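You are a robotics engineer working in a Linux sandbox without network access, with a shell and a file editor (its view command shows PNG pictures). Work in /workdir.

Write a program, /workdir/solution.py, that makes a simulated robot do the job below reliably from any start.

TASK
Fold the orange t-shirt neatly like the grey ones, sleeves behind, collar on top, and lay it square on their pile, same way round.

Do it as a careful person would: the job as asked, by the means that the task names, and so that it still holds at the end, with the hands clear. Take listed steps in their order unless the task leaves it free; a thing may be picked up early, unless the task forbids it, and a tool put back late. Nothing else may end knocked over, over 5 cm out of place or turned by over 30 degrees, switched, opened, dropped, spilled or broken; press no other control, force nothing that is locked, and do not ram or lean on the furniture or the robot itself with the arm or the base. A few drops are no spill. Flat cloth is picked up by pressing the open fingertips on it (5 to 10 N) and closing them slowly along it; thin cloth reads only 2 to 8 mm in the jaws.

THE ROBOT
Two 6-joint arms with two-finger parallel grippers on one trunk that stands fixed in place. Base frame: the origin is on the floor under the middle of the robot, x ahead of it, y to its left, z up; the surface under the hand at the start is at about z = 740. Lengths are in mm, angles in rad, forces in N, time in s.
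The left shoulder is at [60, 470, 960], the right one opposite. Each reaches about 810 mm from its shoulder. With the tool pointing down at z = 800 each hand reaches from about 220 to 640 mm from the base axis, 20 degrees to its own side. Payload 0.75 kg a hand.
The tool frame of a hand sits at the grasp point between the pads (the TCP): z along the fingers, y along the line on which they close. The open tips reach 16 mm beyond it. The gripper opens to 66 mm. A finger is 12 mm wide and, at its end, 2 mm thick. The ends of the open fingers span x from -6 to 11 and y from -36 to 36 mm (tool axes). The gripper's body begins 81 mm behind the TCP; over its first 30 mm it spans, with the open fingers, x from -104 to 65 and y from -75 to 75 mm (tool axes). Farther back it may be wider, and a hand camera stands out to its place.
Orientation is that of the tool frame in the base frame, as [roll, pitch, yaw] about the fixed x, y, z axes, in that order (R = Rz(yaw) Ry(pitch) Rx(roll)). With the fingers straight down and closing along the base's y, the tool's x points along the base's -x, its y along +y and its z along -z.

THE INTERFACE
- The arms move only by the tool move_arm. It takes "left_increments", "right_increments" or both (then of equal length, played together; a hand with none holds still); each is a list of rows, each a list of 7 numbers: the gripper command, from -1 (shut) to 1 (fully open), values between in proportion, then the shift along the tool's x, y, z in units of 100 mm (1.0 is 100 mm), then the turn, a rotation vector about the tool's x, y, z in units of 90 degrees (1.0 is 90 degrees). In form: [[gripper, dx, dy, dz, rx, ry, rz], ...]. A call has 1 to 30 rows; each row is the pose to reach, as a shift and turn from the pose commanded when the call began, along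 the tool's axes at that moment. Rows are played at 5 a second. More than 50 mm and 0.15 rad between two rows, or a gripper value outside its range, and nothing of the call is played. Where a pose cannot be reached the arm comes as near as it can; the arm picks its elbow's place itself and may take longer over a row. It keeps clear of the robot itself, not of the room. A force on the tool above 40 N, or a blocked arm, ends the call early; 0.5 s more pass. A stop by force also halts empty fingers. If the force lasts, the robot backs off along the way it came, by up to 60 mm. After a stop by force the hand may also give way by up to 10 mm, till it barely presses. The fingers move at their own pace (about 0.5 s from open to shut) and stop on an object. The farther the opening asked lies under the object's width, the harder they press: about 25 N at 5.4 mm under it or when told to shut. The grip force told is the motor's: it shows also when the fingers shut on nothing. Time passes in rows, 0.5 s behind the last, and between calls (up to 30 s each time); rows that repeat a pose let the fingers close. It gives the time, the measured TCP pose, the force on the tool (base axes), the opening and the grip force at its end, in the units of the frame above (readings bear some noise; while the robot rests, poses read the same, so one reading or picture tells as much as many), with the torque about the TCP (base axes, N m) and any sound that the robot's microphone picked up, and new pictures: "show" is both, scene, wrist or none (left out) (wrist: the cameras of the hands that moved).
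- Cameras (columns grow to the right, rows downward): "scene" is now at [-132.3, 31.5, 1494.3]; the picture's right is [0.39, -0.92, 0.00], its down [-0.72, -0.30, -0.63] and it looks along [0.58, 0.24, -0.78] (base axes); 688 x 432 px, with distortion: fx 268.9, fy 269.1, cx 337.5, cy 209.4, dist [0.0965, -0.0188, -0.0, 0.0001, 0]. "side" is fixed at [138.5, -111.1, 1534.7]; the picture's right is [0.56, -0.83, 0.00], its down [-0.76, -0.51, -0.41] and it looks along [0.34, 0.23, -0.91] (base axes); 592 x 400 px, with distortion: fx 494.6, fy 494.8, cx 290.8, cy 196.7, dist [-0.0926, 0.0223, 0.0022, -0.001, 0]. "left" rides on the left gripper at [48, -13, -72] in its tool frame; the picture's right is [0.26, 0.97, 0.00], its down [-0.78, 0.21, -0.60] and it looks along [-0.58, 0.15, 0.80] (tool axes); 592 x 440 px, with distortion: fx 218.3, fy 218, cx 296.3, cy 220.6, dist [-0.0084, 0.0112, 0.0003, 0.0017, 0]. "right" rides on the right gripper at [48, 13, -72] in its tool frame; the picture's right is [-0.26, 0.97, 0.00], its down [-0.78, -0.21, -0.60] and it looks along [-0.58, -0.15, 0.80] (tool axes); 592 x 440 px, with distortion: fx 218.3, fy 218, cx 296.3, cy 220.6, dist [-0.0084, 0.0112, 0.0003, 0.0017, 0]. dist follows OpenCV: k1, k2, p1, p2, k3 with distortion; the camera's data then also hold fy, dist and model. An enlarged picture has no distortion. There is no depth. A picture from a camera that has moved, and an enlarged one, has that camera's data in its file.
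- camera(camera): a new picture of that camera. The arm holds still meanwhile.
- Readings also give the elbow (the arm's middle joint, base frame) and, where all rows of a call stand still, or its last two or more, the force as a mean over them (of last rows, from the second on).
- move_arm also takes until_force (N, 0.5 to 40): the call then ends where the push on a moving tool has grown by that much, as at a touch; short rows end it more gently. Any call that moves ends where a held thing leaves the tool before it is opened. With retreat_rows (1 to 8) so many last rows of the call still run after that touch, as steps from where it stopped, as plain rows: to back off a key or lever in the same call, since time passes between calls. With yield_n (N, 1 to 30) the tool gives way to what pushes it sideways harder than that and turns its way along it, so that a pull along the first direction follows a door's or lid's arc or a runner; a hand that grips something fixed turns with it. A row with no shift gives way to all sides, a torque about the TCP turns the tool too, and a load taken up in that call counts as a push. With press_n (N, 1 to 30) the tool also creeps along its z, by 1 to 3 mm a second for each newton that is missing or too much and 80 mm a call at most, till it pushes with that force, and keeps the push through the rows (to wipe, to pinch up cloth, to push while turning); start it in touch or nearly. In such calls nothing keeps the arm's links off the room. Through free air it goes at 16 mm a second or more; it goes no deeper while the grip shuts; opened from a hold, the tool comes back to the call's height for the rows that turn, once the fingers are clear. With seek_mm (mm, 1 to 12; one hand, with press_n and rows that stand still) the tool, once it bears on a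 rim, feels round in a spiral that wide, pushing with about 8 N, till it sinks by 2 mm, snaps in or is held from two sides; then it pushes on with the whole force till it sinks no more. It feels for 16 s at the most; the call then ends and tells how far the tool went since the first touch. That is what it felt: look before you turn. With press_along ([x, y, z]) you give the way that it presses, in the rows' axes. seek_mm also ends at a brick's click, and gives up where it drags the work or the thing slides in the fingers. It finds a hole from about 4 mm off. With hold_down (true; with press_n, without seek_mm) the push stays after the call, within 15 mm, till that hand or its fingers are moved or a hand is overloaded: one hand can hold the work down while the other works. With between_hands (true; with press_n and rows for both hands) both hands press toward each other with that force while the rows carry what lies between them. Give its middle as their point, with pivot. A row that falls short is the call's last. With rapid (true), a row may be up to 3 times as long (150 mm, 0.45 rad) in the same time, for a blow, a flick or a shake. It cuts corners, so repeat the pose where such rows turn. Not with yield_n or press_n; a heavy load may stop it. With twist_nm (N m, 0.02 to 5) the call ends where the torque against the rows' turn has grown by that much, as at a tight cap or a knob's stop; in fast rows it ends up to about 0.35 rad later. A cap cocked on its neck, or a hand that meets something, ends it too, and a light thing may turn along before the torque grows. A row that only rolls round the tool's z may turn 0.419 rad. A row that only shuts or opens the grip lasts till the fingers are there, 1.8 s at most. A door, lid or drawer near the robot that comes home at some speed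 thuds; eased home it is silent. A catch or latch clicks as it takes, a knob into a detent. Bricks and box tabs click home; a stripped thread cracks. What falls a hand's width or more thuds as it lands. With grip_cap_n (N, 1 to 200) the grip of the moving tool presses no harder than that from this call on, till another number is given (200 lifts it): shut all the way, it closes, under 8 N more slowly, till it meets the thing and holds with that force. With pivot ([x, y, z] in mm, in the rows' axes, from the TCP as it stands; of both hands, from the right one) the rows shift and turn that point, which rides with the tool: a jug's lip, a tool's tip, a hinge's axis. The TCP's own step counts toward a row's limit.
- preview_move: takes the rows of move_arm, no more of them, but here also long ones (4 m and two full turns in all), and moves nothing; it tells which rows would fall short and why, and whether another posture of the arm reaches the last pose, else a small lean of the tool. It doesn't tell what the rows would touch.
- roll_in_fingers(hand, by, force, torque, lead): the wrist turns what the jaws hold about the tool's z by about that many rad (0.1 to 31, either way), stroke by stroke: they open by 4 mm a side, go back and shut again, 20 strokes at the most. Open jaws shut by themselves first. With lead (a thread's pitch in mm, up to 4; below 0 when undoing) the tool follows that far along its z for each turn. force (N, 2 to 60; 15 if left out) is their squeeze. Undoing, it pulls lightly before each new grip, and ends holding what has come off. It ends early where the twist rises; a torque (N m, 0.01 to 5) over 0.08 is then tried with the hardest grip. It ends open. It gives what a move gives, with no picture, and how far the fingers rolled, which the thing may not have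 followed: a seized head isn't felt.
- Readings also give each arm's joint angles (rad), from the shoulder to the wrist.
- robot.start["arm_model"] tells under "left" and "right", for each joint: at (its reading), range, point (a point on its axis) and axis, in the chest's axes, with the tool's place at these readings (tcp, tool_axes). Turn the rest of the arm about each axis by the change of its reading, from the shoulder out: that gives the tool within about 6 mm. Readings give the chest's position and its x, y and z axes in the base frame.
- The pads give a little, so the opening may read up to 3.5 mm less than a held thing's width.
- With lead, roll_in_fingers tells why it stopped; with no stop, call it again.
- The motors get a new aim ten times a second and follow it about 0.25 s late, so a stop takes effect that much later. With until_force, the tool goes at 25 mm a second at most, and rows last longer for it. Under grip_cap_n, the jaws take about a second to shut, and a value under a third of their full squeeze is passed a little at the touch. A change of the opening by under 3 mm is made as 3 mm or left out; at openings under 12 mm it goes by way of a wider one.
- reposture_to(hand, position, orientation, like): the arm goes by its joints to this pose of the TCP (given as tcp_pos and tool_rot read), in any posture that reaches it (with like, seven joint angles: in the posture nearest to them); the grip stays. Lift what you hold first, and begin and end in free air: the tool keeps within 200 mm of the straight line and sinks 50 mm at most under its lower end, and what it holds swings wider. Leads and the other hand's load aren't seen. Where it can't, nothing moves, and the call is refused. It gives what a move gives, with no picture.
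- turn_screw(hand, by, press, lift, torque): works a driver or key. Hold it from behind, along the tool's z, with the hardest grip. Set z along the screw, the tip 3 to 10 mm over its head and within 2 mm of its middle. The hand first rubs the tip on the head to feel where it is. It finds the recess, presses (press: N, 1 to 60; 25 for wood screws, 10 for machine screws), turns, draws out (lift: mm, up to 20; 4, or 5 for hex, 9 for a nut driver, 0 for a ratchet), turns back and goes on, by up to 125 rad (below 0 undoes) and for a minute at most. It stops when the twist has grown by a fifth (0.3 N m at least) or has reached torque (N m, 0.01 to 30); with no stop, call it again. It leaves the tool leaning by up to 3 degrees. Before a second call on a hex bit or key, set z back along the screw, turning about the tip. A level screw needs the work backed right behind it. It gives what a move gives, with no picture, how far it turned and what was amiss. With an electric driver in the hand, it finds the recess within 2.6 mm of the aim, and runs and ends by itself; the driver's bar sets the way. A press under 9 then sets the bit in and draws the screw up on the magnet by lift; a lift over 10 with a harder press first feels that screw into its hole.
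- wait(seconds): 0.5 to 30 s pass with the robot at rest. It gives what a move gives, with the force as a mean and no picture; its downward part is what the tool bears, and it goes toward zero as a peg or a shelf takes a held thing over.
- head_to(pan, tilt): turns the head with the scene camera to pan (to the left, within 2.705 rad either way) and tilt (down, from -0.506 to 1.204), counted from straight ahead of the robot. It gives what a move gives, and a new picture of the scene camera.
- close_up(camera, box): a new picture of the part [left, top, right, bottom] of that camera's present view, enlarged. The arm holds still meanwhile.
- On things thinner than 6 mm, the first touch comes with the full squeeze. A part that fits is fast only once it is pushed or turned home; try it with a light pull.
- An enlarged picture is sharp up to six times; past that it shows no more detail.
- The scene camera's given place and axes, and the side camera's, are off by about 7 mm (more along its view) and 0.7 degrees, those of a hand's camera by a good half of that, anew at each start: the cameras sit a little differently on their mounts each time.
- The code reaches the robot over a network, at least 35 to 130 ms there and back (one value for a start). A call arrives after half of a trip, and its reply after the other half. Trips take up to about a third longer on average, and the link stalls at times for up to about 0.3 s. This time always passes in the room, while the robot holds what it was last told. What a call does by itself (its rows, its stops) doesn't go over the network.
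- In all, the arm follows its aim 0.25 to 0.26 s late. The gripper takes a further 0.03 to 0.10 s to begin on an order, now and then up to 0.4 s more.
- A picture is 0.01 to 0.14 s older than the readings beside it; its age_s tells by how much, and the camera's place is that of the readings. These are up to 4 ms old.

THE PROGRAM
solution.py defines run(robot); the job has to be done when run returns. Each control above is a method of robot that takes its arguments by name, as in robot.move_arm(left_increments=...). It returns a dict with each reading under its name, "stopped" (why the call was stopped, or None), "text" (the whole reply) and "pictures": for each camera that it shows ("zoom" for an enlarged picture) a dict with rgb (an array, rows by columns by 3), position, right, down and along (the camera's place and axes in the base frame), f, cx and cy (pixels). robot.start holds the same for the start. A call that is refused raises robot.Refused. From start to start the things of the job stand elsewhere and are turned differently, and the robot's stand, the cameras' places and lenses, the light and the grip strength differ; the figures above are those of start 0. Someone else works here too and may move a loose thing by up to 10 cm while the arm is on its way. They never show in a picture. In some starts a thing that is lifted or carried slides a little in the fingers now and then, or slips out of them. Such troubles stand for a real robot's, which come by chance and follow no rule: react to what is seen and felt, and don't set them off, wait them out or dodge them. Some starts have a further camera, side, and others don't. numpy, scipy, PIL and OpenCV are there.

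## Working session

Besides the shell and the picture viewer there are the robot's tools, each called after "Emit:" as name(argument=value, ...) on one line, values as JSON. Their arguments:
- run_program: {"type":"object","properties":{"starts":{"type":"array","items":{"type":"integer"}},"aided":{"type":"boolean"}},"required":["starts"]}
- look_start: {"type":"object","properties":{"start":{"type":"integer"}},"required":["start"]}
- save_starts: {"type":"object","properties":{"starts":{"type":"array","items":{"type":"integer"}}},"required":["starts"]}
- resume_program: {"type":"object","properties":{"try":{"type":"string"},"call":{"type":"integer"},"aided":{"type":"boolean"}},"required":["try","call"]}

Start 0 reads:
t: 0.0
left_tcp_pos: [368.1, 195.8, 1009.5]
left_tool_rot: [3.133, -0.012, 3.14]
left_wrist_force: [-0.6, -0.2, -0.4]
left_wrist_torque: [0.0, 0.01, -0.03]
left_width: 65.9
left_finger_force: 0.0
left_joint angles: [0.726, 0.199, 0.0, 1.484, 0.003, 1.475, 0.723]
left_elbow: [148.0, 391.8, 1242.0]
right_tcp_pos: [334.5, -111.9, 1027.0]
right_tool_rot: [-3.128, -0.009, -3.134]
right_wrist_force: [-0.1, -0.1, -0.8]
right_wrist_torque: [0.01, 0.0, -0.02]
right_width: 65.9
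right_finger_force: 0.0
right_joint angles: [0.918, 0.333, 0.0, 1.229, 0.0, 1.597, 0.911]
right_elbow: [154.0, -347.0, 1224.1]
chest position: [-0.0, 0.0, 960.0]
chest axes: [[1.0, 0.0004, 0.0], [-0.0004, 1.0, 0.0], [0.0, 0.0, 1.0]]
head pan, tilt: [0.4, 0.892]
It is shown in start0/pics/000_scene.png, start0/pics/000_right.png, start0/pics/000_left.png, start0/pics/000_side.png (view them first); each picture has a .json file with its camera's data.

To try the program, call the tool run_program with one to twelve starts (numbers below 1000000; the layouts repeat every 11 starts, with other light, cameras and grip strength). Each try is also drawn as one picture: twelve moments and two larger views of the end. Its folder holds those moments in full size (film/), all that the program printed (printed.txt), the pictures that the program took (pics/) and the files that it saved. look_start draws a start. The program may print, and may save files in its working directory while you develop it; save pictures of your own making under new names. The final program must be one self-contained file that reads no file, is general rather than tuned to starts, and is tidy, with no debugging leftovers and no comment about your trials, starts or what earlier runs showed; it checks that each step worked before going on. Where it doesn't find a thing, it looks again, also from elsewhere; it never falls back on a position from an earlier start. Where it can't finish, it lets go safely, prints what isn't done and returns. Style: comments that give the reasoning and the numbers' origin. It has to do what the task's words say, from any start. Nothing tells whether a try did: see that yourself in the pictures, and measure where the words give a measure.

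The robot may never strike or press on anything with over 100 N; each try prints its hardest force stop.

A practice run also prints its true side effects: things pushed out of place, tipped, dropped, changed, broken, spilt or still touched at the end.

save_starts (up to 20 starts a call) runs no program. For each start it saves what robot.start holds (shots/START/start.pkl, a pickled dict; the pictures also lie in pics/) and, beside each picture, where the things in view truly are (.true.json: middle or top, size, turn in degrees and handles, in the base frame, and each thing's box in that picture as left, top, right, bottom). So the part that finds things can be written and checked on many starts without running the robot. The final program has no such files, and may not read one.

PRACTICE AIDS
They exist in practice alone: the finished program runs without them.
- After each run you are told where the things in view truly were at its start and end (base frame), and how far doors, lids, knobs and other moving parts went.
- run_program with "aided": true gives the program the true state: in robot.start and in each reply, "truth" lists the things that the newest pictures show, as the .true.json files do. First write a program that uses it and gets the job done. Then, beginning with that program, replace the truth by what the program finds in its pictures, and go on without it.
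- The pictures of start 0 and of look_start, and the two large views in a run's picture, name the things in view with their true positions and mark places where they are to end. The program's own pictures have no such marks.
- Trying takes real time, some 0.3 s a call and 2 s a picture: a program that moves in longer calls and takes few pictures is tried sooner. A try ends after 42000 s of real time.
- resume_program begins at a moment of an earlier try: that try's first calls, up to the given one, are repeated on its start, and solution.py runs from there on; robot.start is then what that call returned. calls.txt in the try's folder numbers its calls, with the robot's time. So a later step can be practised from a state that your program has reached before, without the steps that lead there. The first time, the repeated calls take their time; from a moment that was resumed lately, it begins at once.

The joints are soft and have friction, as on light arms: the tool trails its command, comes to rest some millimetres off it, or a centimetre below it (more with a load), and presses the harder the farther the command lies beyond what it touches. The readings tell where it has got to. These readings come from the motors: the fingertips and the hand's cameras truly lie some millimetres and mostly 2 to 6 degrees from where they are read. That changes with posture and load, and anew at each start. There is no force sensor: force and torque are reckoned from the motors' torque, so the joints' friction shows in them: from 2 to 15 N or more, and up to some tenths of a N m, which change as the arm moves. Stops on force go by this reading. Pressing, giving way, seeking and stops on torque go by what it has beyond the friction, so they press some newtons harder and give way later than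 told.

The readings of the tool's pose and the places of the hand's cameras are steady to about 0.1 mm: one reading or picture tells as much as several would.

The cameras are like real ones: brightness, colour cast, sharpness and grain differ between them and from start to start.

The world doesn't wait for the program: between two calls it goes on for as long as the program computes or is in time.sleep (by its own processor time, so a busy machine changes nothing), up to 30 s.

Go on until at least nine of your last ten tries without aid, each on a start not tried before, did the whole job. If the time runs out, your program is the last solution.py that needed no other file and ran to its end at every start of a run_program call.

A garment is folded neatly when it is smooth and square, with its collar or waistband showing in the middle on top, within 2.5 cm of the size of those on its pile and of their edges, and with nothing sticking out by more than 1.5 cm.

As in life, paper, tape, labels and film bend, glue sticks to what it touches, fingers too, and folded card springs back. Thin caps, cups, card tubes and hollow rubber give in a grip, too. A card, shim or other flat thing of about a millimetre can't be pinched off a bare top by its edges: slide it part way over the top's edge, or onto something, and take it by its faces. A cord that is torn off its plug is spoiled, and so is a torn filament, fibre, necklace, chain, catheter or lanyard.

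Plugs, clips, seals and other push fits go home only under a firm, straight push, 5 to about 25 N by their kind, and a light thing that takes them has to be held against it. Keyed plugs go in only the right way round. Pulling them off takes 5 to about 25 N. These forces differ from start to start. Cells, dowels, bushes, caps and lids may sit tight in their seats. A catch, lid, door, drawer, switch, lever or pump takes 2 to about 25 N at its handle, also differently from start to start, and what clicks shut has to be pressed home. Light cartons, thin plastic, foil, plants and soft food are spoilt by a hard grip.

```bash
cd /workdir; ls -laR . | head -50; cat start0/pics/*.json; nproc; free -g; python3 -V; pip list 2>/dev/null
```

```text
.:
total 16
drwxr-xr-x  4 agent agent 4096 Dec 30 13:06 .
drwxr-xr-x 22 root  root  4096 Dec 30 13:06 ..
drwxr-xr-x  2 agent agent 4096 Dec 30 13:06 pics
drwxr-xr-x  3 agent agent 4096 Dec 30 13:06 start0

./pics:
total 8
drwxr-xr-x 2 agent agent 4096 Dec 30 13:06 .
drwxr-xr-x 4 agent agent 4096 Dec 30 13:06 ..

./start0:
total 12
drwxr-xr-x 3 agent agent 4096 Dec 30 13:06 .
drwxr-xr-x 4 agent agent 4096 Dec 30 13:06 ..
drwxr-xr-x 2 agent agent 4096 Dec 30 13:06 pics

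./start0/pics:
total 1440
drwxr-xr-x 2 agent agent   4096 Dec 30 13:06 .
drwxr-xr-x 3 agent agent   4096 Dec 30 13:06 ..
-rw-r--r-- 1 agent agent    272 Jan  1  1970 000_left.json
-rw-r--r-- 1 agent agent 367587 Jan  1  1970 000_left.png
-rw-r--r-- 1 agent agent    272 Jan  1  1970 000_right.json
-rw-r--r-- 1 agent agent 302759 Jan  1  1970 000_right.png
-rw-r--r-- 1 agent agent    270 Jan  1  1970 000_scene.json
-rw-r--r-- 1 agent agent 459788 Jan  1  1970 000_scene.png
-rw-r--r-- 1 agent agent    272 Jan  1  1970 000_side.json
-rw-r--r-- 1 agent agent 314552 Jan  1  1970 000_side.png
{"position": [320.7, 182.6, 1083.3], "right": [-0.2549, 0.9669, 0.01], "down": [0.7835, 0.2005, 0.5882], "along": [0.5668, 0.1578, -0.8086], "f": 218.3, "cx": 296.3, "cy": 220.6, "fy": 218.0, "dist": [-0.0084, 0.0112, 0.0003, 0.0017, 0], "model": "radial", "age_s": 0.042}{"position": [287.8, -97.9, 1099.5], "right": [0.248, 0.9687, -0.0167], "down": [0.7829, -0.1902, 0.5924], "along": [0.5706, -0.16, -0.8054], "f": 218.3, "cx": 296.3, "cy": 220.6, "fy": 218.0, "dist": [-0.0084, 0.0112, 0.0003, 0.0017, 0], "model": "radial", "age_s": 0.04}{"position": [-132.3, 31.5, 1494.3], "right": [0.3892, -0.9212, 0.0], "down": [-0.7168, -0.3028, -0.628], "along": [0.5785, 0.2444, -0.7782], "f": 268.9, "cx": 337.5, "cy": 209.4, "fy": 269.1, "dist": [0.0965, -0.0188, -0.0, 0.0001, 0], "model": "radial", "age_s": 0.05}{"position": [138.5, -111.1, 1534.7], "right": [0.5562, -0.831, 0.0], "down": [-0.7562, -0.5061, -0.4147], "along": [0.3446, 0.2307, -0.91], "f": 494.6, "cx": 290.8, "cy": 196.7, "fy": 494.8, "dist": [-0.0926, 0.0223, 0.0022, -0.001, 0], "model": "radial", "age_s": 0.072}2
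               total        used        free      shared  buff/cache   available
Mem:               3           0           3           0           0           3
Swap:              0           0           0
Python 3.13.15
```

View /workdir/start0/pics/000_scene.png

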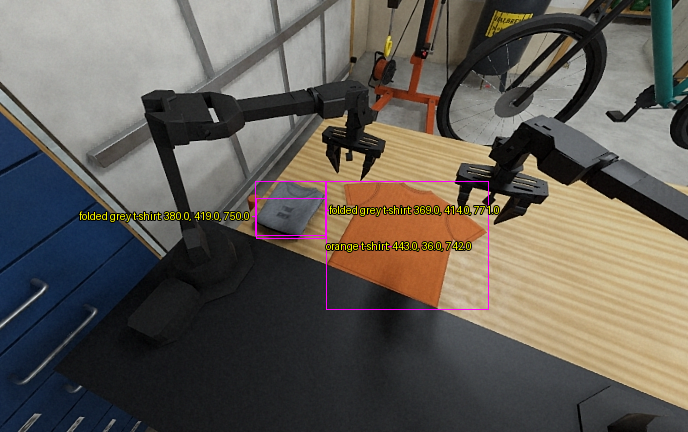

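View /workdir/start0/pics/000_side.png

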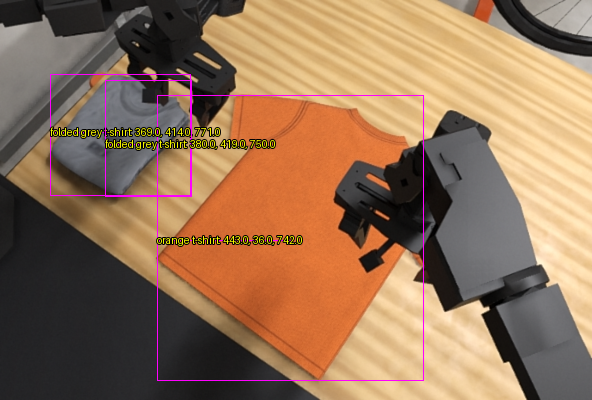

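View /workdir/start0/pics/000_left.png

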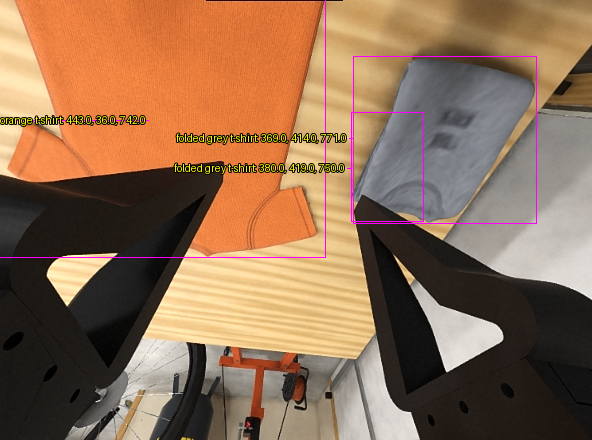

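View /workdir/start0/pics/000_right.png

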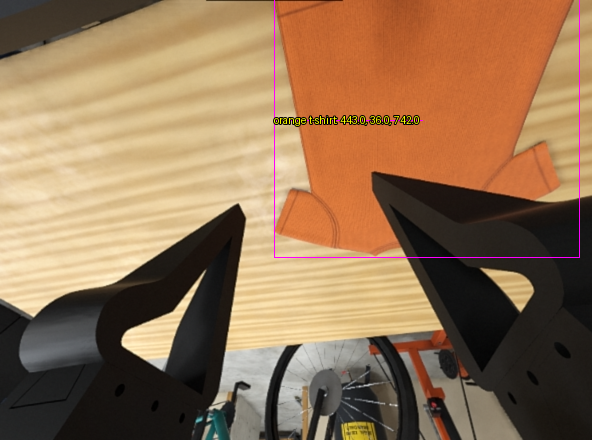

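Emit:
save_starts(starts=[0,1,2,3,4,5,6,7,8,9,10,11,12,13,14,15,16,17,18,19])

```text
shots/0: start.pkl, pics/000_scene.true.json, pics/000_right.true.json, pics/000_left.true.json, pics/000_side.true.json
shots/1: start.pkl, pics/000_scene.true.json, pics/000_right.true.json, pics/000_left.true.json, pics/000_side.true.json
shots/2: start.pkl, pics/000_scene.true.json, pics/000_right.true.json, pics/000_left.true.json, pics/000_side.true.json
shots/3: start.pkl, pics/000_scene.true.json, pics/000_right.true.json, pics/000_left.true.json, pics/000_side.true.json
shots/4: start.pkl, pics/000_scene.true.json, pics/000_right.true.json, pics/000_left.true.json, pics/000_side.true.json
shots/5: start.pkl, pics/000_scene.true.json, pics/000_right.true.json, pics/000_left.true.json, pics/000_side.true.json
shots/6: start.pkl, pics/000_scene.true.json, pics/000_right.true.json, pics/000_left.true.json, pics/000_side.true.json
shots/7: start.pkl, pics/000_scene.true.json, pics/000_right.true.json, pics/000_left.true.json, pics/000_side.true.json
shots/8: start.pkl, pics/000_scene.true.json, pics/000_right.true.json, pics/000_left.true.json, pics/000_side.true.json
shots/9: start.pkl, pics/000_scene.true.json, pics/000_right.true.json, pics/000_left.true.json, pics/000_side.true.json
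shots/10: start.pkl, pics/000_scene.true.json, pics/000_right.true.json, pics/000_left.true.json, pics/000_side.true.json
shots/11: start.pkl, pics/000_scene.true.json, pics/000_right.true.json, pics/000_left.true.json, pics/000_side.true.json
shots/12: start.pkl, pics/000_scene.true.json, pics/000_right.true.json, pics/000_left.true.json, pics/000_side.true.json
shots/13: start.pkl, pics/000_scene.true.json, pics/000_right.true.json, pics/000_left.true.json, pics/000_side.true.json
shots/14: start.pkl, pics/000_scene.true.json, pics/000_right.true.json, pics/000_left.true.json, pics/000_side.true.json
shots/15: start.pkl, pics/000_scene.true.json, pics/000_right.true.json, pics/000_left.true.json, pics/000_side.true.json
shots/16: start.pkl, pics/000_scene.true.json, pics/000_right.true.json, pics/000_left.true.json, pics/000_side.true.json
shots/17: start.pkl, pics/000_scene.true.json, pics/000_right.true.json, pics/000_left.true.json, pics/000_side.true.json
shots/18: start.pkl, pics/000_scene.true.json, pics/000_right.true.json, pics/000_left.true.json, pics/000_side.true.json
shots/19: start.pkl, pics/000_scene.true.json, pics/000_right.true.json, pics/000_left.true.json, pics/000_side.true.json
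```

```bash
cd /workdir; ls -R shots | head -40; python3 -c "
import numpy, scipy, cv2, PIL
print(numpy.__version__, scipy.__version__, cv2.__version__, PIL.__version__)
try:
  import matplotlib; print(matplotlib.__version__)
except Exception as e: print(e)
"; which gcc g++ cc
```

```text
shots:
0
1
10
11
12
13
14
15
16
17
18
19
2
3
4
5
6
7
8
9

shots/0:
pics
start.pkl

shots/0/pics:
000_left.json
000_left.png
000_left.true.json
000_right.json
000_right.png
000_right.true.json
000_scene.json
000_scene.png
000_scene.true.json
000_side.json
000_side.png
000_side.true.json

2.3.5 1.16.1 4.12.0 12.3.0
No module named 'matplotlib'which: no gcc in (/usr/local/sbin:/usr/local/bin:/usr/sbin:/usr/bin:/sbin:/bin)
which: no g++ in (/usr/local/sbin:/usr/local/bin:/usr/sbin:/usr/bin:/sbin:/bin)
which: no cc in (/usr/local/sbin:/usr/local/bin:/usr/sbin:/usr/bin:/sbin:/bin)
```

```bash
cd /workdir; cat shots/0/pics/000_scene.true.json; echo; python3 -c "
import pickle, json, numpy as np
s=pickle.load(open('shots/0/start.pkl','rb'))
for k,v in s.items():
    if k=='pictures':
        for c,p in v.items(): print(c,{a:(b if a!='rgb' else b.shape) for a,b in p.items()})
    else: print(k,':',v)
for i in range(20):
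    s=pickle.load(open(f'shots/{i}/start.pkl','rb'))
    t=json.load(open(f'shots/{i}/pics/000_scene.true.json'))
    print(i, s['left_tcp_pos'], s['right_tcp_pos'], s['chest position'], s['head pan, tilt'], s['pictures']['scene']['position'], s['pictures']['side']['position'])
    print('   ',t)
"
```

```text
{"time_s": 0.0, "things": [{"name": "orange t-shirt", "centre": [443.0, 36.0, 742.0], "corners": [[205.0, -121.0, 742.0], [548.0, -221.0, 743.0], [568.0, 283.0, 743.0], [218.0, 211.0, 742.0]], "top_z": 748.0, "own_corners": [[205.0, -121.0, 742.0], [218.0, 211.0, 742.0], [568.0, 283.0, 743.0], [548.0, -221.0, 743.0]], "lies_open": 1.0, "neck": [646.0, 28.0, 742.0], "box": [326, 181, 488, 309]}, {"name": "folded grey t-shirt", "centre": [369.0, 414.0, 771.0], "size": [189.0, 229.0, 21.0], "yaw": -87.0, "tilt": 0, "foot_top_z": [761.0, 782.0], "box": [255, 181, 325, 235]}, {"name": "folded grey t-shirt", "centre": [380.0, 419.0, 750.0], "size": [189.0, 229.0, 21.0], "yaw": -90.0, "tilt": 0, "foot_top_z": [738.0, 762.0], "box": [256, 198, 325, 238]}]}
stopped : None
text : t: 0.0
left_tcp_pos: [368.1, 195.8, 1009.5]
left_tool_rot: [3.133, -0.012, 3.14]
left_wrist_force: [-0.6, -0.2, -0.4]
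left_wrist_torque: [0.0, 0.01, -0.03]
left_width: 65.9
left_finger_force: 0.0
left_joint angles: [0.726, 0.199, 0.0, 1.484, 0.003, 1.475, 0.723]
left_elbow: [148.0, 391.8, 1242.0]
right_tcp_pos: [334.5, -111.9, 1027.0]
right_tool_rot: [-3.128, -0.009, -3.134]
right_wrist_force: [-0.1, -0.1, -0.8]
right_wrist_torque: [0.01, 0.0, -0.02]
right_width: 65.9
right_finger_force: 0.0
right_joint angles: [0.918, 0.333, 0.0, 1.229, 0.0, 1.597, 0.911]
right_elbow: [154.0, -347.0, 1224.1]
chest position: [-0.0, 0.0, 960.0]
chest axes: [[1.0, 0.0004, 0.0], [-0.0004, 1.0, 0.0], [0.0, 0.0, 1.0]]
head pan, tilt: [0.4, 0.892]
t : 0.0
left_tcp_pos : [368.1, 195.8, 1009.5]
left_tool_rot : [3.133, -0.012, 3.14]
left_wrist_force : [-0.6, -0.2, -0.4]
left_wrist_torque : [0.0, 0.01, -0.03]
left_width : 65.9
left_finger_force : 0.0
left_joint angles : [0.726, 0.199, 0.0, 1.484, 0.003, 1.475, 0.723]
left_elbow : [148.0, 391.8, 1242.0]
right_tcp_pos : [334.5, -111.9, 1027.0]
right_tool_rot : [-3.128, -0.009, -3.134]
right_wrist_force : [-0.1, -0.1, -0.8]
right_wrist_torque : [0.01, 0.0, -0.02]
right_width : 65.9
right_finger_force : 0.0
right_joint angles : [0.918, 0.333, 0.0, 1.229, 0.0, 1.597, 0.911]
right_elbow : [154.0, -347.0, 1224.1]
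chest position : [-0.0, 0.0, 960.0]
chest axes : [[1.0, 0.0004, 0.0], [-0.0004, 1.0, 0.0], [0.0, 0.0, 1.0]]
head pan, tilt : [0.4, 0.892]
scene {'position': array([-132.3,   31.5, 1494.3]), 'right': array([ 0.3892, -0.9212,  0.    ]), 'down': array([-0.7168, -0.3028, -0.628 ]), 'along': array([ 0.5785,  0.2444, -0.7782]), 'f': 268.9, 'cx': 337.5, 'cy': 209.4, 'fy': 269.1, 'dist': array([ 0.0965, -0.0188, -0.    ,  0.0001,  0.    ]), 'model': 'radial', 'age_s': 0.05, 'rgb': (432, 688, 3)}
right {'position': array([ 287.8,  -97.9, 1099.5]), 'right': array([ 0.248 ,  0.9687, -0.0167]), 'down': array([ 0.7829, -0.1902,  0.5924]), 'along': array([ 0.5706, -0.16  , -0.8054]), 'f': 218.3, 'cx': 296.3, 'cy': 220.6, 'fy': 218.0, 'dist': array([-0.0084,  0.0112,  0.0003,  0.0017,  0.    ]), 'model': 'radial', 'age_s': 0.04, 'rgb': (440, 592, 3)}
left {'position': array([ 320.7,  182.6, 1083.3]), 'right': array([-0.2549,  0.9669,  0.01  ]), 'down': array([0.7835, 0.2005, 0.5882]), 'along': array([ 0.5668,  0.1578, -0.8086]), 'f': 218.3, 'cx': 296.3, 'cy': 220.6, 'fy': 218.0, 'dist': array([-0.0084,  0.0112,  0.0003,  0.0017,  0.    ]), 'model': 'radial', 'age_s': 0.042, 'rgb': (440, 592, 3)}
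side {'position': array([ 138.5, -111.1, 1534.7]), 'right': array([ 0.5562, -0.831 ,  0.    ]), 'down': array([-0.7562, -0.5061, -0.4147]), 'along': array([ 0.3446,  0.2307, -0.91  ]), 'f': 494.6, 'cx': 290.8, 'cy': 196.7, 'fy': 494.8, 'dist': array([-0.0926,  0.0223,  0.0022, -0.001 ,  0.    ]), 'model': 'radial', 'age_s': 0.072, 'rgb': (400, 592, 3)}
arm_model : {'left': {'at': [0.72641, 0.19827, 0.0, 1.48336, 0.00279, 1.47515, 0.72257], 'range': [[-3.05433, 3.05433], [-1.81514, 1.22173], [0.0, 0.0], [0.03491, 3.10669], [-3.05433, 3.05433], [-1.8326, 2.19911], [-3.05433, 3.05433]], 'point': [[60.0, 470.0, -48.0], [60.0, 470.0, 0.0], [60.0, 470.0, 0.0], [147.8, 392.0, 282.4], [296.4, 259.9, 260.3], [370.7, 193.9, 249.2], [369.3, 194.8, 144.5]], 'axis': [[0.0, 0.0, -1.0], [0.6642, 0.7475, 0.0], [0.0, 0.0, 0.0], [0.6642, 0.7475, 0.0], [-0.7429, 0.6602, 0.1106], [0.664, 0.7477, -0.0028], [0.0132, -0.008, 0.9999]], 'slides': [False, False, False, False, False, False, False], 'tcp': [368.1, 195.5, 49.5], 'tool_axes': [[-0.9999, 0.0028, 0.0124], [0.0029, 1.0, 0.0079], [-0.0124, 0.008, -0.9999]]}, 'right': {'at': [0.91717, 0.33353, 0.0, 1.22784, -0.0007, 1.5975, 0.91054], 'range': [[-3.05433, 3.05433], [-1.81514, 1.22173], [0.0, 0.0], [0.03491, 3.10669], [-3.05433, 3.05433], [-1.8326, 2.19911], [-3.05433, 3.05433]], 'point': [[60.0, -470.0, -48.1], [60.0, -470.0, 0.0], [60.0, -470.0, 0.0], [153.9, -347.4, 264.0], [275.5, -188.6, 265.8], [336.3, -109.2, 266.8], [335.3, -110.7, 162.0]], 'axis': [[0.0, 0.0, 1.0], [-0.7939, 0.608, 0.0], [0.0, 0.0, 0.0], [-0.7939, 0.608, 0.0], [0.608, 0.7939, 0.0093], [-0.7939, 0.608, -0.0007], [-0.01, -0.0141, -0.9999]], 'slides': [False, False, False, False, False, False, False], 'tcp': [334.4, -112.0, 67.1], 'tool_axes': [[-0.9999, -0.0059, 0.0093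], [-0.006, 0.9999, -0.0141], [-0.0092, -0.0141, -0.9999]]}}
0 [368.1, 195.8, 1009.5] [334.5, -111.9, 1027.0] [-0.0, 0.0, 960.0] [0.4, 0.892] [-132.3   31.5 1494.3] [ 138.5 -111.1 1534.7]
    {'time_s': 0.0, 'things': [{'name': 'orange t-shirt', 'centre': [443.0, 36.0, 742.0], 'corners': [[205.0, -121.0, 742.0], [548.0, -221.0, 743.0], [568.0, 283.0, 743.0], [218.0, 211.0, 742.0]], 'top_z': 748.0, 'own_corners': [[205.0, -121.0, 742.0], [218.0, 211.0, 742.0], [568.0, 283.0, 743.0], [548.0, -221.0, 743.0]], 'lies_open': 1.0, 'neck': [646.0, 28.0, 742.0], 'box': [326, 181, 488, 309]}, {'name': 'folded grey t-shirt', 'centre': [369.0, 414.0, 771.0], 'size': [189.0, 229.0, 21.0], 'yaw': -87.0, 'tilt': 0, 'foot_top_z': [761.0, 782.0], 'box': [255, 181, 325, 235]}, {'name': 'folded grey t-shirt', 'centre': [380.0, 419.0, 750.0], 'size': [189.0, 229.0, 21.0], 'yaw': -90.0, 'tilt': 0, 'foot_top_z': [738.0, 762.0], 'box': [256, 198, 325, 238]}]}
1 [386.3, 333.7, 1069.8] [288.6, -14.3, 1065.0] [-0.1, 0.1, 960.0] [-0.185, 1.131] [-143.6  -11.8 1476.9] [ 169.5  109.1 1588.2]
    {'time_s': 0.0, 'things': [{'name': 'orange t-shirt', 'centre': [436.0, 63.0, 742.0], 'corners': [[189.0, 205.0, 742.0], [223.0, -126.0, 742.0], [576.0, -177.0, 743.0], [525.0, 325.0, 743.0]], 'top_z': 748.0, 'own_corners': [[223.0, -126.0, 742.0], [189.0, 205.0, 742.0], [525.0, 325.0, 743.0], [576.0, -177.0, 743.0]], 'lies_open': 1.0, 'neck': [638.0, 83.0, 742.0], 'box': [196, 101, 353, 221]}, {'name': 'folded grey t-shirt', 'centre': [364.0, 461.0, 771.0], 'size': [189.0, 229.0, 21.0], 'yaw': -87.0, 'tilt': 0, 'foot_top_z': [761.0, 782.0], 'box': [103, 153, 179, 227]}, {'name': 'folded grey t-shirt', 'centre': [375.0, 467.0, 750.0], 'size': [189.0, 229.0, 21.0], 'yaw': -90.0, 'tilt': 0, 'foot_top_z': [738.0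, 762.0], 'box': [108, 160, 182, 228]}]}
2 [331.9, 121.1, 1013.1] [336.1, -105.4, 1040.5] [-0.1, 0.1, 959.9] [-0.126, 1.059] [-137.7   -8.8 1481.6] [ 112.6  -10.6 1552. ]
    {'time_s': 0.0, 'things': [{'name': 'orange t-shirt', 'centre': [445.0, -39.0, 742.0], 'corners': [[205.0, 114.0, 742.0], [223.0, -219.0, 742.0], [574.0, -285.0, 743.0], [546.0, 219.0, 743.0]], 'top_z': 748.0, 'own_corners': [[223.0, -219.0, 742.0], [205.0, 114.0, 742.0], [546.0, 219.0, 743.0], [574.0, -285.0, 743.0]], 'lies_open': 1.0, 'neck': [648.0, -28.0, 742.0], 'box': [241, 119, 389, 234]}, {'name': 'folded grey t-shirt', 'centre': [362.0, 358.0, 771.0], 'size': [189.0, 229.0, 21.0], 'yaw': -88.0, 'tilt': 0, 'foot_top_z': [761.0, 782.0], 'box': [152, 166, 224, 233]}, {'name': 'folded grey t-shirt', 'centre': [373.0, 363.0, 750.0], 'size': [189.0, 229.0, 21.0], 'yaw': -90.0, 'tilt': 0, 'foot_top_z': [738.0, 762.0], 'box': [155, 173, 226, 235]}]}
3 [318.7, 153.5, 1057.8] [345.2, -72.1, 999.9] [-0.0, -0.1, 960.0] [0.276, 1.044] [-138.6   19.4 1482.8] [ 166.1  -54.6 1553. ]
    {'time_s': 0.0, 'things': [{'name': 'orange t-shirt', 'centre': [428.0, 32.0, 742.0], 'corners': [[190.0, -125.0, 742.0], [532.0, -225.0, 743.0], [554.0, 279.0, 743.0], [204.0, 208.0, 742.0]], 'top_z': 748.0, 'own_corners': [[190.0, -125.0, 742.0], [204.0, 208.0, 742.0], [554.0, 279.0, 743.0], [532.0, -225.0, 743.0]], 'lies_open': 1.0, 'neck': [631.0, 23.0, 742.0], 'box': [306, 126, 466, 248]}, {'name': 'folded grey t-shirt', 'centre': [332.0, 424.0, 771.0], 'size': [189.0, 229.0, 21.0], 'yaw': -89.0, 'tilt': 0, 'foot_top_z': [761.0, 782.0], 'box': [212, 139, 290, 202]}, {'name': 'folded grey t-shirt', 'centre': [342.0, 427.0, 750.0], 'size': [189.0, 229.0, 21.0], 'yaw': -92.0, 'tilt': 0, 'foot_top_z': [738.0, 762.0], 'box':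 [213, 156, 290, 204]}]}
4 [361.0, 208.5, 1019.9] [279.4, -71.4, 1044.9] [0.0, -0.0, 959.9] [0.065, 0.92] [-127.8    5.1 1492.1] [ 473.5  142.2 1547.8]
    {'time_s': 0.0, 'things': [{'name': 'orange t-shirt', 'centre': [418.0, 38.0, 742.0], 'corners': [[183.0, 200.0, 742.0], [190.0, -133.0, 742.0], [538.0, -212.0, 743.0], [528.0, 293.0, 743.0]], 'top_z': 748.0, 'own_corners': [[190.0, -133.0, 742.0], [183.0, 200.0, 742.0], [528.0, 293.0, 743.0], [538.0, -212.0, 743.0]], 'lies_open': 1.0, 'neck': [621.0, 42.0, 742.0], 'box': [256, 166, 420, 285]}, {'name': 'folded grey t-shirt', 'centre': [373.0, 429.0, 771.0], 'size': [189.0, 229.0, 21.0], 'yaw': -87.0, 'tilt': 0, 'foot_top_z': [761.0, 782.0], 'box': [153, 190, 237, 255]}, {'name': 'folded grey t-shirt', 'centre': [384.0, 435.0, 750.0], 'size': [189.0, 229.0, 21.0], 'yaw': -90.0, 'tilt': 0, 'foot_top_z': [738.0, 762.0], 'box': [153, 200, 238, 258]}]}
5 [351.2, 225.7, 997.4] [276.5, -80.5, 1051.7] [-0.2, -0.0, 960.0] [0.335, 1.049] [-140.3   23.1 1482.4] [ 122.7  240.  1524.6]
    {'time_s': 0.0, 'things': [{'name': 'orange t-shirt', 'centre': [428.0, 31.0, 742.0], 'corners': [[187.0, -121.0, 742.0], [527.0, -228.0, 743.0], [558.0, 275.0, 743.0], [207.0, 211.0, 742.0]], 'top_z': 748.0, 'own_corners': [[187.0, -121.0, 742.0], [207.0, 211.0, 742.0], [558.0, 275.0, 743.0], [527.0, -228.0, 743.0]], 'lies_open': 1.0, 'neck': [631.0, 18.0, 742.0], 'box': [314, 120, 494, 255]}, {'name': 'folded grey t-shirt', 'centre': [336.0, 409.0, 771.0], 'size': [189.0, 229.0, 21.0], 'yaw': -91.0, 'tilt': 0, 'foot_top_z': [761.0, 782.0], 'box': [221, 129, 306, 197]}, {'name': 'folded grey t-shirt', 'centre': [346.0, 411.0, 750.0], 'size': [189.0, 229.0, 21.0], 'yaw': -94.0, 'tilt': 0, 'foot_top_z': [738.0, 762.0], 'box': [224, 150, 306, 199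]}]}
6 [332.9, 253.2, 1048.9] [281.3, -62.7, 1030.7] [0.0, 0.2, 959.9] [-0.173, 1.068] [-138.8  -11.9 1481.1] [ 153.2   62.9 1555.7]
    {'time_s': 0.0, 'things': [{'name': 'orange t-shirt', 'centre': [444.0, 75.0, 742.0], 'corners': [[204.0, -80.0, 742.0], [546.0, -183.0, 743.0], [572.0, 321.0, 743.0], [221.0, 253.0, 742.0]], 'top_z': 748.0, 'own_corners': [[204.0, -80.0, 742.0], [221.0, 253.0, 742.0], [572.0, 321.0, 743.0], [546.0, -183.0, 743.0]], 'lies_open': 1.0, 'neck': [647.0, 64.0, 742.0], 'box': [184, 100, 357, 238]}, {'name': 'folded grey t-shirt', 'centre': [385.0, 475.0, 771.0], 'size': [189.0, 229.0, 21.0], 'yaw': -89.0, 'tilt': 0, 'foot_top_z': [761.0, 782.0], 'box': [69, 153, 158, 234]}, {'name': 'folded grey t-shirt', 'centre': [395.0, 479.0, 750.0], 'size': [189.0, 229.0, 21.0], 'yaw': -91.0, 'tilt': 0, 'foot_top_z': [738.0, 762.0], 'box': [75, 161, 161, 234]}]}
7 [329.4, 126.6, 983.0] [277.0, -80.0, 1057.8] [-0.0, 0.0, 960.0] [0.033, 1.009] [-133.5    2.3 1485.3] [ 375.   -77.1 1573. ]
    {'time_s': 0.0, 'things': [{'name': 'orange t-shirt', 'centre': [418.0, -24.0, 742.0], 'corners': [[189.0, 146.0, 742.0], [184.0, -187.0, 742.0], [529.0, -278.0, 743.0], [537.0, 227.0, 743.0]], 'top_z': 748.0, 'own_corners': [[184.0, -187.0, 742.0], [189.0, 146.0, 742.0], [537.0, 227.0, 743.0], [529.0, -278.0, 743.0]], 'lies_open': 1.0, 'neck': [621.0, -27.0, 742.0], 'box': [285, 147, 424, 246]}, {'name': 'folded grey t-shirt', 'centre': [342.0, 379.0, 771.0], 'size': [189.0, 229.0, 21.0], 'yaw': -87.0, 'tilt': 0, 'foot_top_z': [761.0, 782.0], 'box': [197, 177, 264, 235]}, {'name': 'folded grey t-shirt', 'centre': [352.0, 384.0, 750.0], 'size': [189.0, 229.0, 21.0], 'yaw': -90.0, 'tilt': 0, 'foot_top_z': [738.0, 762.0], 'box': [198, 185, 265, 237]}]}
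8 [388.8, 150.1, 978.4] [373.6, -183.3, 1002.1] [0.1, 0.1, 959.8] [0.147, 0.977] [-132.1   11.  1487.6] [ 210.4  -23.9 1572.7]
    {'time_s': 0.0, 'things': [{'name': 'orange t-shirt', 'centre': [455.0, -37.0, 742.0], 'corners': [[225.0, 131.0, 742.0], [222.0, -202.0, 742.0], [568.0, -290.0, 743.0], [572.0, 214.0, 743.0]], 'top_z': 748.0, 'own_corners': [[222.0, -202.0, 742.0], [225.0, 131.0, 742.0], [572.0, 214.0, 743.0], [568.0, -290.0, 743.0]], 'lies_open': 1.0, 'neck': [658.0, -38.0, 742.0], 'box': [298, 129, 478, 274]}, {'name': 'folded grey t-shirt', 'centre': [345.0, 372.0, 771.0], 'size': [189.0, 229.0, 21.0], 'yaw': -86.0, 'tilt': 0, 'foot_top_z': [761.0, 782.0], 'box': [178, 162, 266, 235]}, {'name': 'folded grey t-shirt', 'centre': [357.0, 378.0, 750.0], 'size': [189.0, 229.0, 21.0], 'yaw': -89.0, 'tilt': 0, 'foot_top_z': [738.0, 762.0], 'box': [178, 176, 266, 238]}]}
9 [429.5, 290.2, 971.9] [284.3, -44.9, 1024.6] [-0.1, 0.1, 960.0] [0.466, 1.045] [-143.7   31.8 1482.6] [ 517.9  133.2 1565.7]
    {'time_s': 0.0, 'things': [{'name': 'orange t-shirt', 'centre': [486.0, 80.0, 742.0], 'corners': [[248.0, 236.0, 742.0], [262.0, -96.0, 742.0], [612.0, -167.0, 743.0], [590.0, 337.0, 743.0]], 'top_z': 748.0, 'own_corners': [[262.0, -96.0, 742.0], [248.0, 236.0, 742.0], [590.0, 337.0, 743.0], [612.0, -167.0, 743.0]], 'lies_open': 1.0, 'neck': [689.0, 89.0, 742.0], 'box': [333, 95, 526, 254]}, {'name': 'folded grey t-shirt', 'centre': [361.0, 460.0, 771.0], 'size': [189.0, 229.0, 21.0], 'yaw': -86.0, 'tilt': 0, 'foot_top_z': [761.0, 782.0], 'box': [231, 101, 322, 173]}, {'name': 'folded grey t-shirt', 'centre': [374.0, 466.0, 750.0], 'size': [189.0, 229.0, 21.0], 'yaw': -89.0, 'tilt': 0, 'foot_top_z': [738.0, 762.0], 'box': [232, 125, 322, 176]}]}
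10 [369.6, 195.0, 1011.4] [382.5, -164.9, 986.6] [0.1, -0.0, 959.9] [0.024, 1.002] [-133.     1.8 1485.8] [ 334.2   48.4 1590. ]
    {'time_s': 0.0, 'things': [{'name': 'orange t-shirt', 'centre': [440.0, -12.0, 742.0], 'corners': [[212.0, 159.0, 742.0], [205.0, -174.0, 742.0], [550.0, -267.0, 743.0], [560.0, 238.0, 743.0]], 'top_z': 748.0, 'own_corners': [[205.0, -174.0, 742.0], [212.0, 159.0, 742.0], [560.0, 238.0, 743.0], [550.0, -267.0, 743.0]], 'lies_open': 1.0, 'neck': [643.0, -16.0, 742.0], 'box': [277, 140, 425, 249]}, {'name': 'folded grey t-shirt', 'centre': [335.0, 375.0, 771.0], 'size': [189.0, 229.0, 21.0], 'yaw': -89.0, 'tilt': 0, 'foot_top_z': [761.0, 782.0], 'box': [182, 177, 257, 239]}, {'name': 'folded grey t-shirt', 'centre': [345.0, 379.0, 750.0], 'size': [189.0, 229.0, 21.0], 'yaw': -91.0, 'tilt': 0, 'foot_top_z': [738.0, 762.0], 'box': [185, 186, 258, 242]}]}
11 [361.0, 209.0, 1034.7] [339.2, -94.9, 1006.7] [-0.0, -0.0, 960.0] [0.143, 0.899] [-127.2   11.5 1493.7] [ 191.5  145.6 1560.6]
    {'time_s': 0.0, 'things': [{'name': 'orange t-shirt', 'centre': [443.0, 36.0, 742.0], 'corners': [[205.0, -121.0, 742.0], [548.0, -221.0, 743.0], [568.0, 283.0, 743.0], [218.0, 211.0, 742.0]], 'top_z': 748.0, 'own_corners': [[205.0, -121.0, 742.0], [218.0, 211.0, 742.0], [568.0, 283.0, 743.0], [548.0, -221.0, 743.0]], 'lies_open': 1.0, 'neck': [646.0, 28.0, 742.0], 'box': [293, 172, 434, 283]}, {'name': 'folded grey t-shirt', 'centre': [369.0, 414.0, 771.0], 'size': [189.0, 229.0, 21.0], 'yaw': -87.0, 'tilt': 0, 'foot_top_z': [761.0, 782.0], 'box': [208, 193, 278, 248]}, {'name': 'folded grey t-shirt', 'centre': [380.0, 419.0, 750.0], 'size': [189.0, 229.0, 21.0], 'yaw': -90.0, 'tilt': 0, 'foot_top_z': [738.0, 762.0], 'box': [209, 203, 279, 250]}]}
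12 [352.3, 225.3, 1056.8] [288.0, -15.4, 1008.4] [-0.1, -0.0, 959.9] [0.168, 1.08] [-139.7   11.4 1480.1] [ 213.6   43.3 1567.3]
    {'time_s': 0.0, 'things': [{'name': 'orange t-shirt', 'centre': [436.0, 63.0, 742.0], 'corners': [[189.0, 205.0, 742.0], [223.0, -126.0, 742.0], [576.0, -177.0, 743.0], [525.0, 325.0, 743.0]], 'top_z': 748.0, 'own_corners': [[223.0, -126.0, 742.0], [189.0, 205.0, 742.0], [525.0, 325.0, 743.0], [576.0, -177.0, 743.0]], 'lies_open': 1.0, 'neck': [638.0, 83.0, 742.0], 'box': [262, 87, 452, 234]}, {'name': 'folded grey t-shirt', 'centre': [364.0, 461.0, 771.0], 'size': [189.0, 229.0, 21.0], 'yaw': -87.0, 'tilt': 0, 'foot_top_z': [761.0, 782.0], 'box': [146, 107, 240, 182]}, {'name': 'folded grey t-shirt', 'centre': [375.0, 467.0, 750.0], 'size': [189.0, 229.0, 21.0], 'yaw': -90.0, 'tilt': 0, 'foot_top_z': [738.0, 762.0], 'box': [148, 123, 241, 185]}]}
13 [328.4, 130.5, 1025.0] [317.6, -154.1, 1048.3] [-0.0, -0.1, 960.1] [-0.143, 0.815] [-122.3  -12.1 1500.7] [  89.4  -41.8 1540.6]
    {'time_s': 0.0, 'things': [{'name': 'orange t-shirt', 'centre': [445.0, -40.0, 742.0], 'corners': [[205.0, 114.0, 742.0], [223.0, -219.0, 742.0], [574.0, -285.0, 743.0], [546.0, 219.0, 743.0]], 'top_z': 748.0, 'own_corners': [[223.0, -219.0, 742.0], [205.0, 114.0, 742.0], [546.0, 219.0, 743.0], [574.0, -285.0, 743.0]], 'lies_open': 1.0, 'neck': [648.0, -28.0, 742.0], 'box': [246, 196, 385, 307]}, {'name': 'folded grey t-shirt', 'centre': [362.0, 358.0, 771.0], 'size': [189.0, 229.0, 21.0], 'yaw': -88.0, 'tilt': 0, 'foot_top_z': [761.0, 782.0], 'box': [154, 240, 230, 311]}, {'name': 'folded grey t-shirt', 'centre': [373.0, 363.0, 750.0], 'size': [189.0, 229.0, 21.0], 'yaw': -90.0, 'tilt': 0, 'foot_top_z': [738.0, 762.0], 'box': [156, 246, 231, 312]}]}
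14 [399.5, 226.1, 1018.4] [270.7, -100.0, 1059.1] [-0.0, -0.1, 959.9] [-0.04, 0.895] [-123.7   -3.3 1491.1] [ 469.7  104.5 1556.4]
    {'time_s': 0.0, 'things': [{'name': 'orange t-shirt', 'centre': [428.0, 32.0, 742.0], 'corners': [[190.0, -125.0, 742.0], [532.0, -225.0, 743.0], [554.0, 279.0, 743.0], [204.0, 208.0, 742.0]], 'top_z': 748.0, 'own_corners': [[190.0, -125.0, 742.0], [204.0, 208.0, 742.0], [554.0, 279.0, 743.0], [532.0, -225.0, 743.0]], 'lies_open': 1.0, 'neck': [631.0, 23.0, 742.0], 'box': [241, 172, 395, 284]}, {'name': 'folded grey t-shirt', 'centre': [332.0, 424.0, 771.0], 'size': [189.0, 229.0, 21.0], 'yaw': -89.0, 'tilt': 0, 'foot_top_z': [761.0, 782.0], 'box': [131, 214, 218, 284]}, {'name': 'folded grey t-shirt', 'centre': [342.0, 427.0, 750.0], 'size': [189.0, 229.0, 21.0], 'yaw': -92.0, 'tilt': 0, 'foot_top_z': [738.0, 762.0], 'box': [134, 223, 220, 286]}]}
15 [349.6, 227.4, 1031.4] [279.4, -70.1, 1033.3] [-0.1, 0.2, 960.0] [0.339, 0.974] [-135.4   25.1 1487.8] [ 247.3   -5.7 1566.3]
    {'time_s': 0.0, 'things': [{'name': 'orange t-shirt', 'centre': [418.0, 38.0, 742.0], 'corners': [[183.0, 200.0, 742.0], [190.0, -133.0, 742.0], [538.0, -212.0, 743.0], [528.0, 293.0, 743.0]], 'top_z': 748.0, 'own_corners': [[190.0, -133.0, 742.0], [183.0, 200.0, 742.0], [528.0, 293.0, 743.0], [538.0, -212.0, 743.0]], 'lies_open': 1.0, 'neck': [621.0, 42.0, 742.0], 'box': [318, 149, 502, 297]}, {'name': 'folded grey t-shirt', 'centre': [373.0, 430.0, 771.0], 'size': [189.0, 229.0, 21.0], 'yaw': -87.0, 'tilt': 0, 'foot_top_z': [761.0, 782.0], 'box': [220, 148, 304, 215]}, {'name': 'folded grey t-shirt', 'centre': [384.0, 435.0, 750.0], 'size': [189.0, 229.0, 21.0], 'yaw': -90.0, 'tilt': 0, 'foot_top_z': [738.0, 762.0], 'box': [220, 167, 304, 218]}]}
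16 [346.3, 234.0, 1060.2] [336.5, -104.1, 1004.7] [0.1, 0.0, 960.0] [-0.201, 0.93] [-129.9  -15.8 1491.3] [ 179.3  221.5 1555.9]
    {'time_s': 0.0, 'things': [{'name': 'orange t-shirt', 'centre': [428.0, 31.0, 742.0], 'corners': [[187.0, -121.0, 742.0], [527.0, -228.0, 743.0], [558.0, 275.0, 743.0], [207.0, 211.0, 742.0]], 'top_z': 748.0, 'own_corners': [[187.0, -121.0, 742.0], [207.0, 211.0, 742.0], [558.0, 275.0, 743.0], [527.0, -228.0, 743.0]], 'lies_open': 1.0, 'neck': [631.0, 18.0, 742.0], 'box': [211, 165, 360, 284]}, {'name': 'folded grey t-shirt', 'centre': [336.0, 409.0, 771.0], 'size': [189.0, 229.0, 21.0], 'yaw': -91.0, 'tilt': 0, 'foot_top_z': [761.0, 782.0], 'box': [108, 222, 196, 300]}, {'name': 'folded grey t-shirt', 'centre': [346.0, 411.0, 750.0], 'size': [189.0, 229.0, 21.0], 'yaw': -94.0, 'tilt': 0, 'foot_top_z': [738.0, 762.0], 'box': [127, 229, 198, 299]}]}
17 [385.6, 257.4, 977.1] [343.0, -83.1, 1012.8] [-0.2, -0.0, 960.1] [0.068, 0.82] [-121.9    5.8 1500.3] [ 165.1   99.9 1558.6]
    {'time_s': 0.0, 'things': [{'name': 'orange t-shirt', 'centre': [444.0, 75.0, 742.0], 'corners': [[204.0, -80.0, 742.0], [546.0, -183.0, 743.0], [572.0, 321.0, 743.0], [221.0, 253.0, 742.0]], 'top_z': 748.0, 'own_corners': [[204.0, -80.0, 742.0], [221.0, 253.0, 742.0], [572.0, 321.0, 743.0], [546.0, -183.0, 743.0]], 'lies_open': 1.0, 'neck': [647.0, 64.0, 742.0], 'box': [259, 196, 398, 305]}, {'name': 'folded grey t-shirt', 'centre': [385.0, 475.0, 771.0], 'size': [189.0, 229.0, 21.0], 'yaw': -89.0, 'tilt': 0, 'foot_top_z': [761.0, 782.0], 'box': [163, 218, 241, 275]}, {'name': 'folded grey t-shirt', 'centre': [395.0, 479.0, 750.0], 'size': [189.0, 229.0, 21.0], 'yaw': -91.0, 'tilt': 0, 'foot_top_z': [738.0, 762.0], 'box': [166, 227, 242, 277]}]}
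18 [329.7, 126.1, 1042.9] [274.3, -88.4, 1051.6] [-0.1, -0.0, 960.1] [0.288, 1.014] [-136.9   20.7 1484.9] [ 104.8   83.2 1565.3]
    {'time_s': 0.0, 'things': [{'name': 'orange t-shirt', 'centre': [418.0, -24.0, 742.0], 'corners': [[189.0, 146.0, 742.0], [184.0, -187.0, 742.0], [529.0, -278.0, 743.0], [537.0, 227.0, 743.0]], 'top_z': 748.0, 'own_corners': [[184.0, -187.0, 742.0], [189.0, 146.0, 742.0], [537.0, 227.0, 743.0], [529.0, -278.0, 743.0]], 'lies_open': 1.0, 'neck': [621.0, -27.0, 742.0], 'box': [333, 145, 486, 264]}, {'name': 'folded grey t-shirt', 'centre': [342.0, 379.0, 771.0], 'size': [189.0, 229.0, 21.0], 'yaw': -87.0, 'tilt': 0, 'foot_top_z': [761.0, 782.0], 'box': [239, 153, 311, 212]}, {'name': 'folded grey t-shirt', 'centre': [352.0, 384.0, 750.0], 'size': [189.0, 229.0, 21.0], 'yaw': -90.0, 'tilt': 0, 'foot_top_z': [738.0, 762.0], 'box': [239, 168, 311, 214]}]}
19 [380.0, 171.6, 991.4] [330.8, -120.0, 1006.1] [0.2, 0.0, 960.0] [-0.335, 0.986] [-136.1  -24.7 1487. ] [ 191.7  157.6 1564.3]
    {'time_s': 0.0, 'things': [{'name': 'orange t-shirt', 'centre': [455.0, -37.0, 742.0], 'corners': [[225.0, 131.0, 742.0], [222.0, -202.0, 742.0], [568.0, -290.0, 743.0], [572.0, 214.0, 743.0]], 'top_z': 748.0, 'own_corners': [[222.0, -202.0, 742.0], [225.0, 131.0, 742.0], [572.0, 214.0, 743.0], [568.0, -290.0, 743.0]], 'lies_open': 1.0, 'neck': [658.0, -38.0, 742.0], 'box': [179, 142, 355, 284]}, {'name': 'folded grey t-shirt', 'centre': [345.0, 372.0, 771.0], 'size': [189.0, 229.0, 21.0], 'yaw': -86.0, 'tilt': 0, 'foot_top_z': [761.0, 782.0], 'box': [64, 224, 158, 324]}, {'name': 'folded grey t-shirt', 'centre': [357.0, 378.0, 750.0], 'size': [189.0, 229.0, 21.0], 'yaw': -89.0, 'tilt': 0, 'foot_top_z': [738.0, 762.0], 'box': [72, 229, 157, 324]}]}
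```

```bash
cd /workdir; mkdir -p tmp; cat > util.py <<'E'
import pickle, json, numpy as np, cv2
from PIL import Image
def load(i): return pickle.load(open(f'/workdir/shots/{i}/start.pkl','rb'))
def truth(i): return json.load(open(f'/workdir/shots/{i}/pics/000_scene.true.json'))['things']
def mont(ims,cols,fn,w=None):
    if w: ims=[cv2.resize(a,(w,int(a.shape[0]*w/a.shape[1])),interpolation=cv2.INTER_AREA if w<a.shape[1] else cv2.INTER_CUBIC) for a in ims]
    H=max(a.shape[0] for a in ims); W=max(a.shape[1] for a in ims)
    rows=(len(ims)+cols-1)//cols
    o=np.zeros((H*rows,W*cols,3),np.uint8)
    for k,a in enumerate(ims):
        o[k//cols*H:k//cols*H+a.shape[0],k%cols*W:k%cols*W+a.shape[1]]=a
    Image.fromarray(o).save(fn)
E
python3 -c "
from util import *
mont([load(i)['pictures']['scene']['rgb'] for i in range(12)],3,'tmp/a.png',w=620)
mont([load(i)['pictures']['side']['rgb'] for i in range(12)],4,'tmp/b.png',w=480)
for i in range(20):
  s=load(i);print(i,[(c,p['rgb'].shape[:2],p['f'],p['model']) for c,p in s['pictures'].items()])
"
```

```text
0 [('scene', (432, 688), 268.9, 'radial'), ('right', (440, 592), 218.3, 'radial'), ('left', (440, 592), 218.3, 'radial'), ('side', (400, 592), 494.6, 'radial')]
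1 [('scene', (432, 688), 273.0, 'radial'), ('right', (440, 592), 218.3, 'radial'), ('left', (440, 592), 218.3, 'radial'), ('side', (400, 592), 494.6, 'radial')]
2 [('scene', (432, 688), 277.0, 'radial'), ('right', (440, 592), 218.3, 'radial'), ('left', (440, 592), 218.3, 'radial'), ('side', (400, 592), 494.6, 'radial')]
3 [('scene', (432, 688), 280.7, 'radial'), ('right', (440, 592), 218.3, 'radial'), ('left', (440, 592), 218.3, 'radial'), ('side', (400, 592), 494.6, 'radial')]
4 [('scene', (432, 688), 311.3, 'radial'), ('right', (440, 592), 218.3, 'radial'), ('left', (440, 592), 218.3, 'radial'), ('side', (400, 592), 494.6, 'radial')]
5 [('scene', (432, 688), 307.9, 'radial'), ('right', (440, 592), 218.3, 'radial'), ('left', (440, 592), 218.3, 'radial'), ('side', (400, 592), 494.6, 'radial')]
6 [('scene', (432, 688), 313.3, 'radial'), ('right', (440, 592), 218.3, 'radial'), ('left', (440, 592), 218.3, 'radial'), ('side', (400, 592), 494.6, 'radial')]
7 [('scene', (432, 688), 258.6, 'radial'), ('right', (440, 592), 218.3, 'radial'), ('left', (440, 592), 218.3, 'radial'), ('side', (400, 592), 494.6, 'radial')]
8 [('scene', (432, 688), 338.2, 'radial'), ('right', (440, 592), 218.3, 'radial'), ('left', (440, 592), 218.3, 'radial'), ('side', (400, 592), 494.6, 'radial')]
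9 [('scene', (432, 688), 345.6, 'radial'), ('right', (440, 592), 218.3, 'radial'), ('left', (440, 592), 218.3, 'radial'), ('side', (400, 592), 494.6, 'radial')]
10 [('scene', (432, 688), 284.1, 'radial'), ('right', (440, 592), 218.3, 'radial'), ('left', (440, 592), 218.3, 'radial'), ('side', (400, 592), 494.6, 'radial')]
11 [('scene', (432, 688), 270.0, 'radial'), ('right', (440, 592), 218.3, 'radial'), ('left', (440, 592), 218.3, 'radial'), ('side', (400, 592), 494.6, 'radial')]
12 [('scene', (432, 688), 349.3, 'radial'), ('right', (440, 592), 218.3, 'radial'), ('left', (440, 592), 218.3, 'radial'), ('side', (400, 592), 494.6, 'radial')]
13 [('scene', (432, 688), 250.8, 'radial'), ('right', (440, 592), 218.3, 'radial'), ('left', (440, 592), 218.3, 'radial'), ('side', (400, 592), 494.6, 'radial')]
14 [('scene', (432, 688), 295.2, 'radial'), ('right', (440, 592), 218.3, 'radial'), ('left', (440, 592), 218.3, 'radial'), ('side', (400, 592), 494.6, 'radial')]
15 [('scene', (432, 688), 321.5, 'radial'), ('right', (440, 592), 218.3, 'radial'), ('left', (440, 592), 218.3, 'radial'), ('side', (400, 592), 494.6, 'radial')]
16 [('scene', (432, 688), 276.0, 'radial'), ('right', (440, 592), 218.3, 'radial'), ('left', (440, 592), 218.3, 'radial'), ('side', (400, 592), 494.6, 'radial')]
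17 [('scene', (432, 688), 259.7, 'radial'), ('right', (440, 592), 218.3, 'radial'), ('left', (440, 592), 218.3, 'radial'), ('side', (400, 592), 494.6, 'radial')]
18 [('scene', (432, 688), 272.2, 'radial'), ('right', (440, 592), 218.3, 'radial'), ('left', (440, 592), 218.3, 'radial'), ('side', (400, 592), 494.6, 'radial')]
19 [('scene', (432, 688), 312.7, 'radial'), ('right', (440, 592), 218.3, 'radial'), ('left', (440, 592), 218.3, 'radial'), ('side', (400, 592), 494.6, 'radial')]
```

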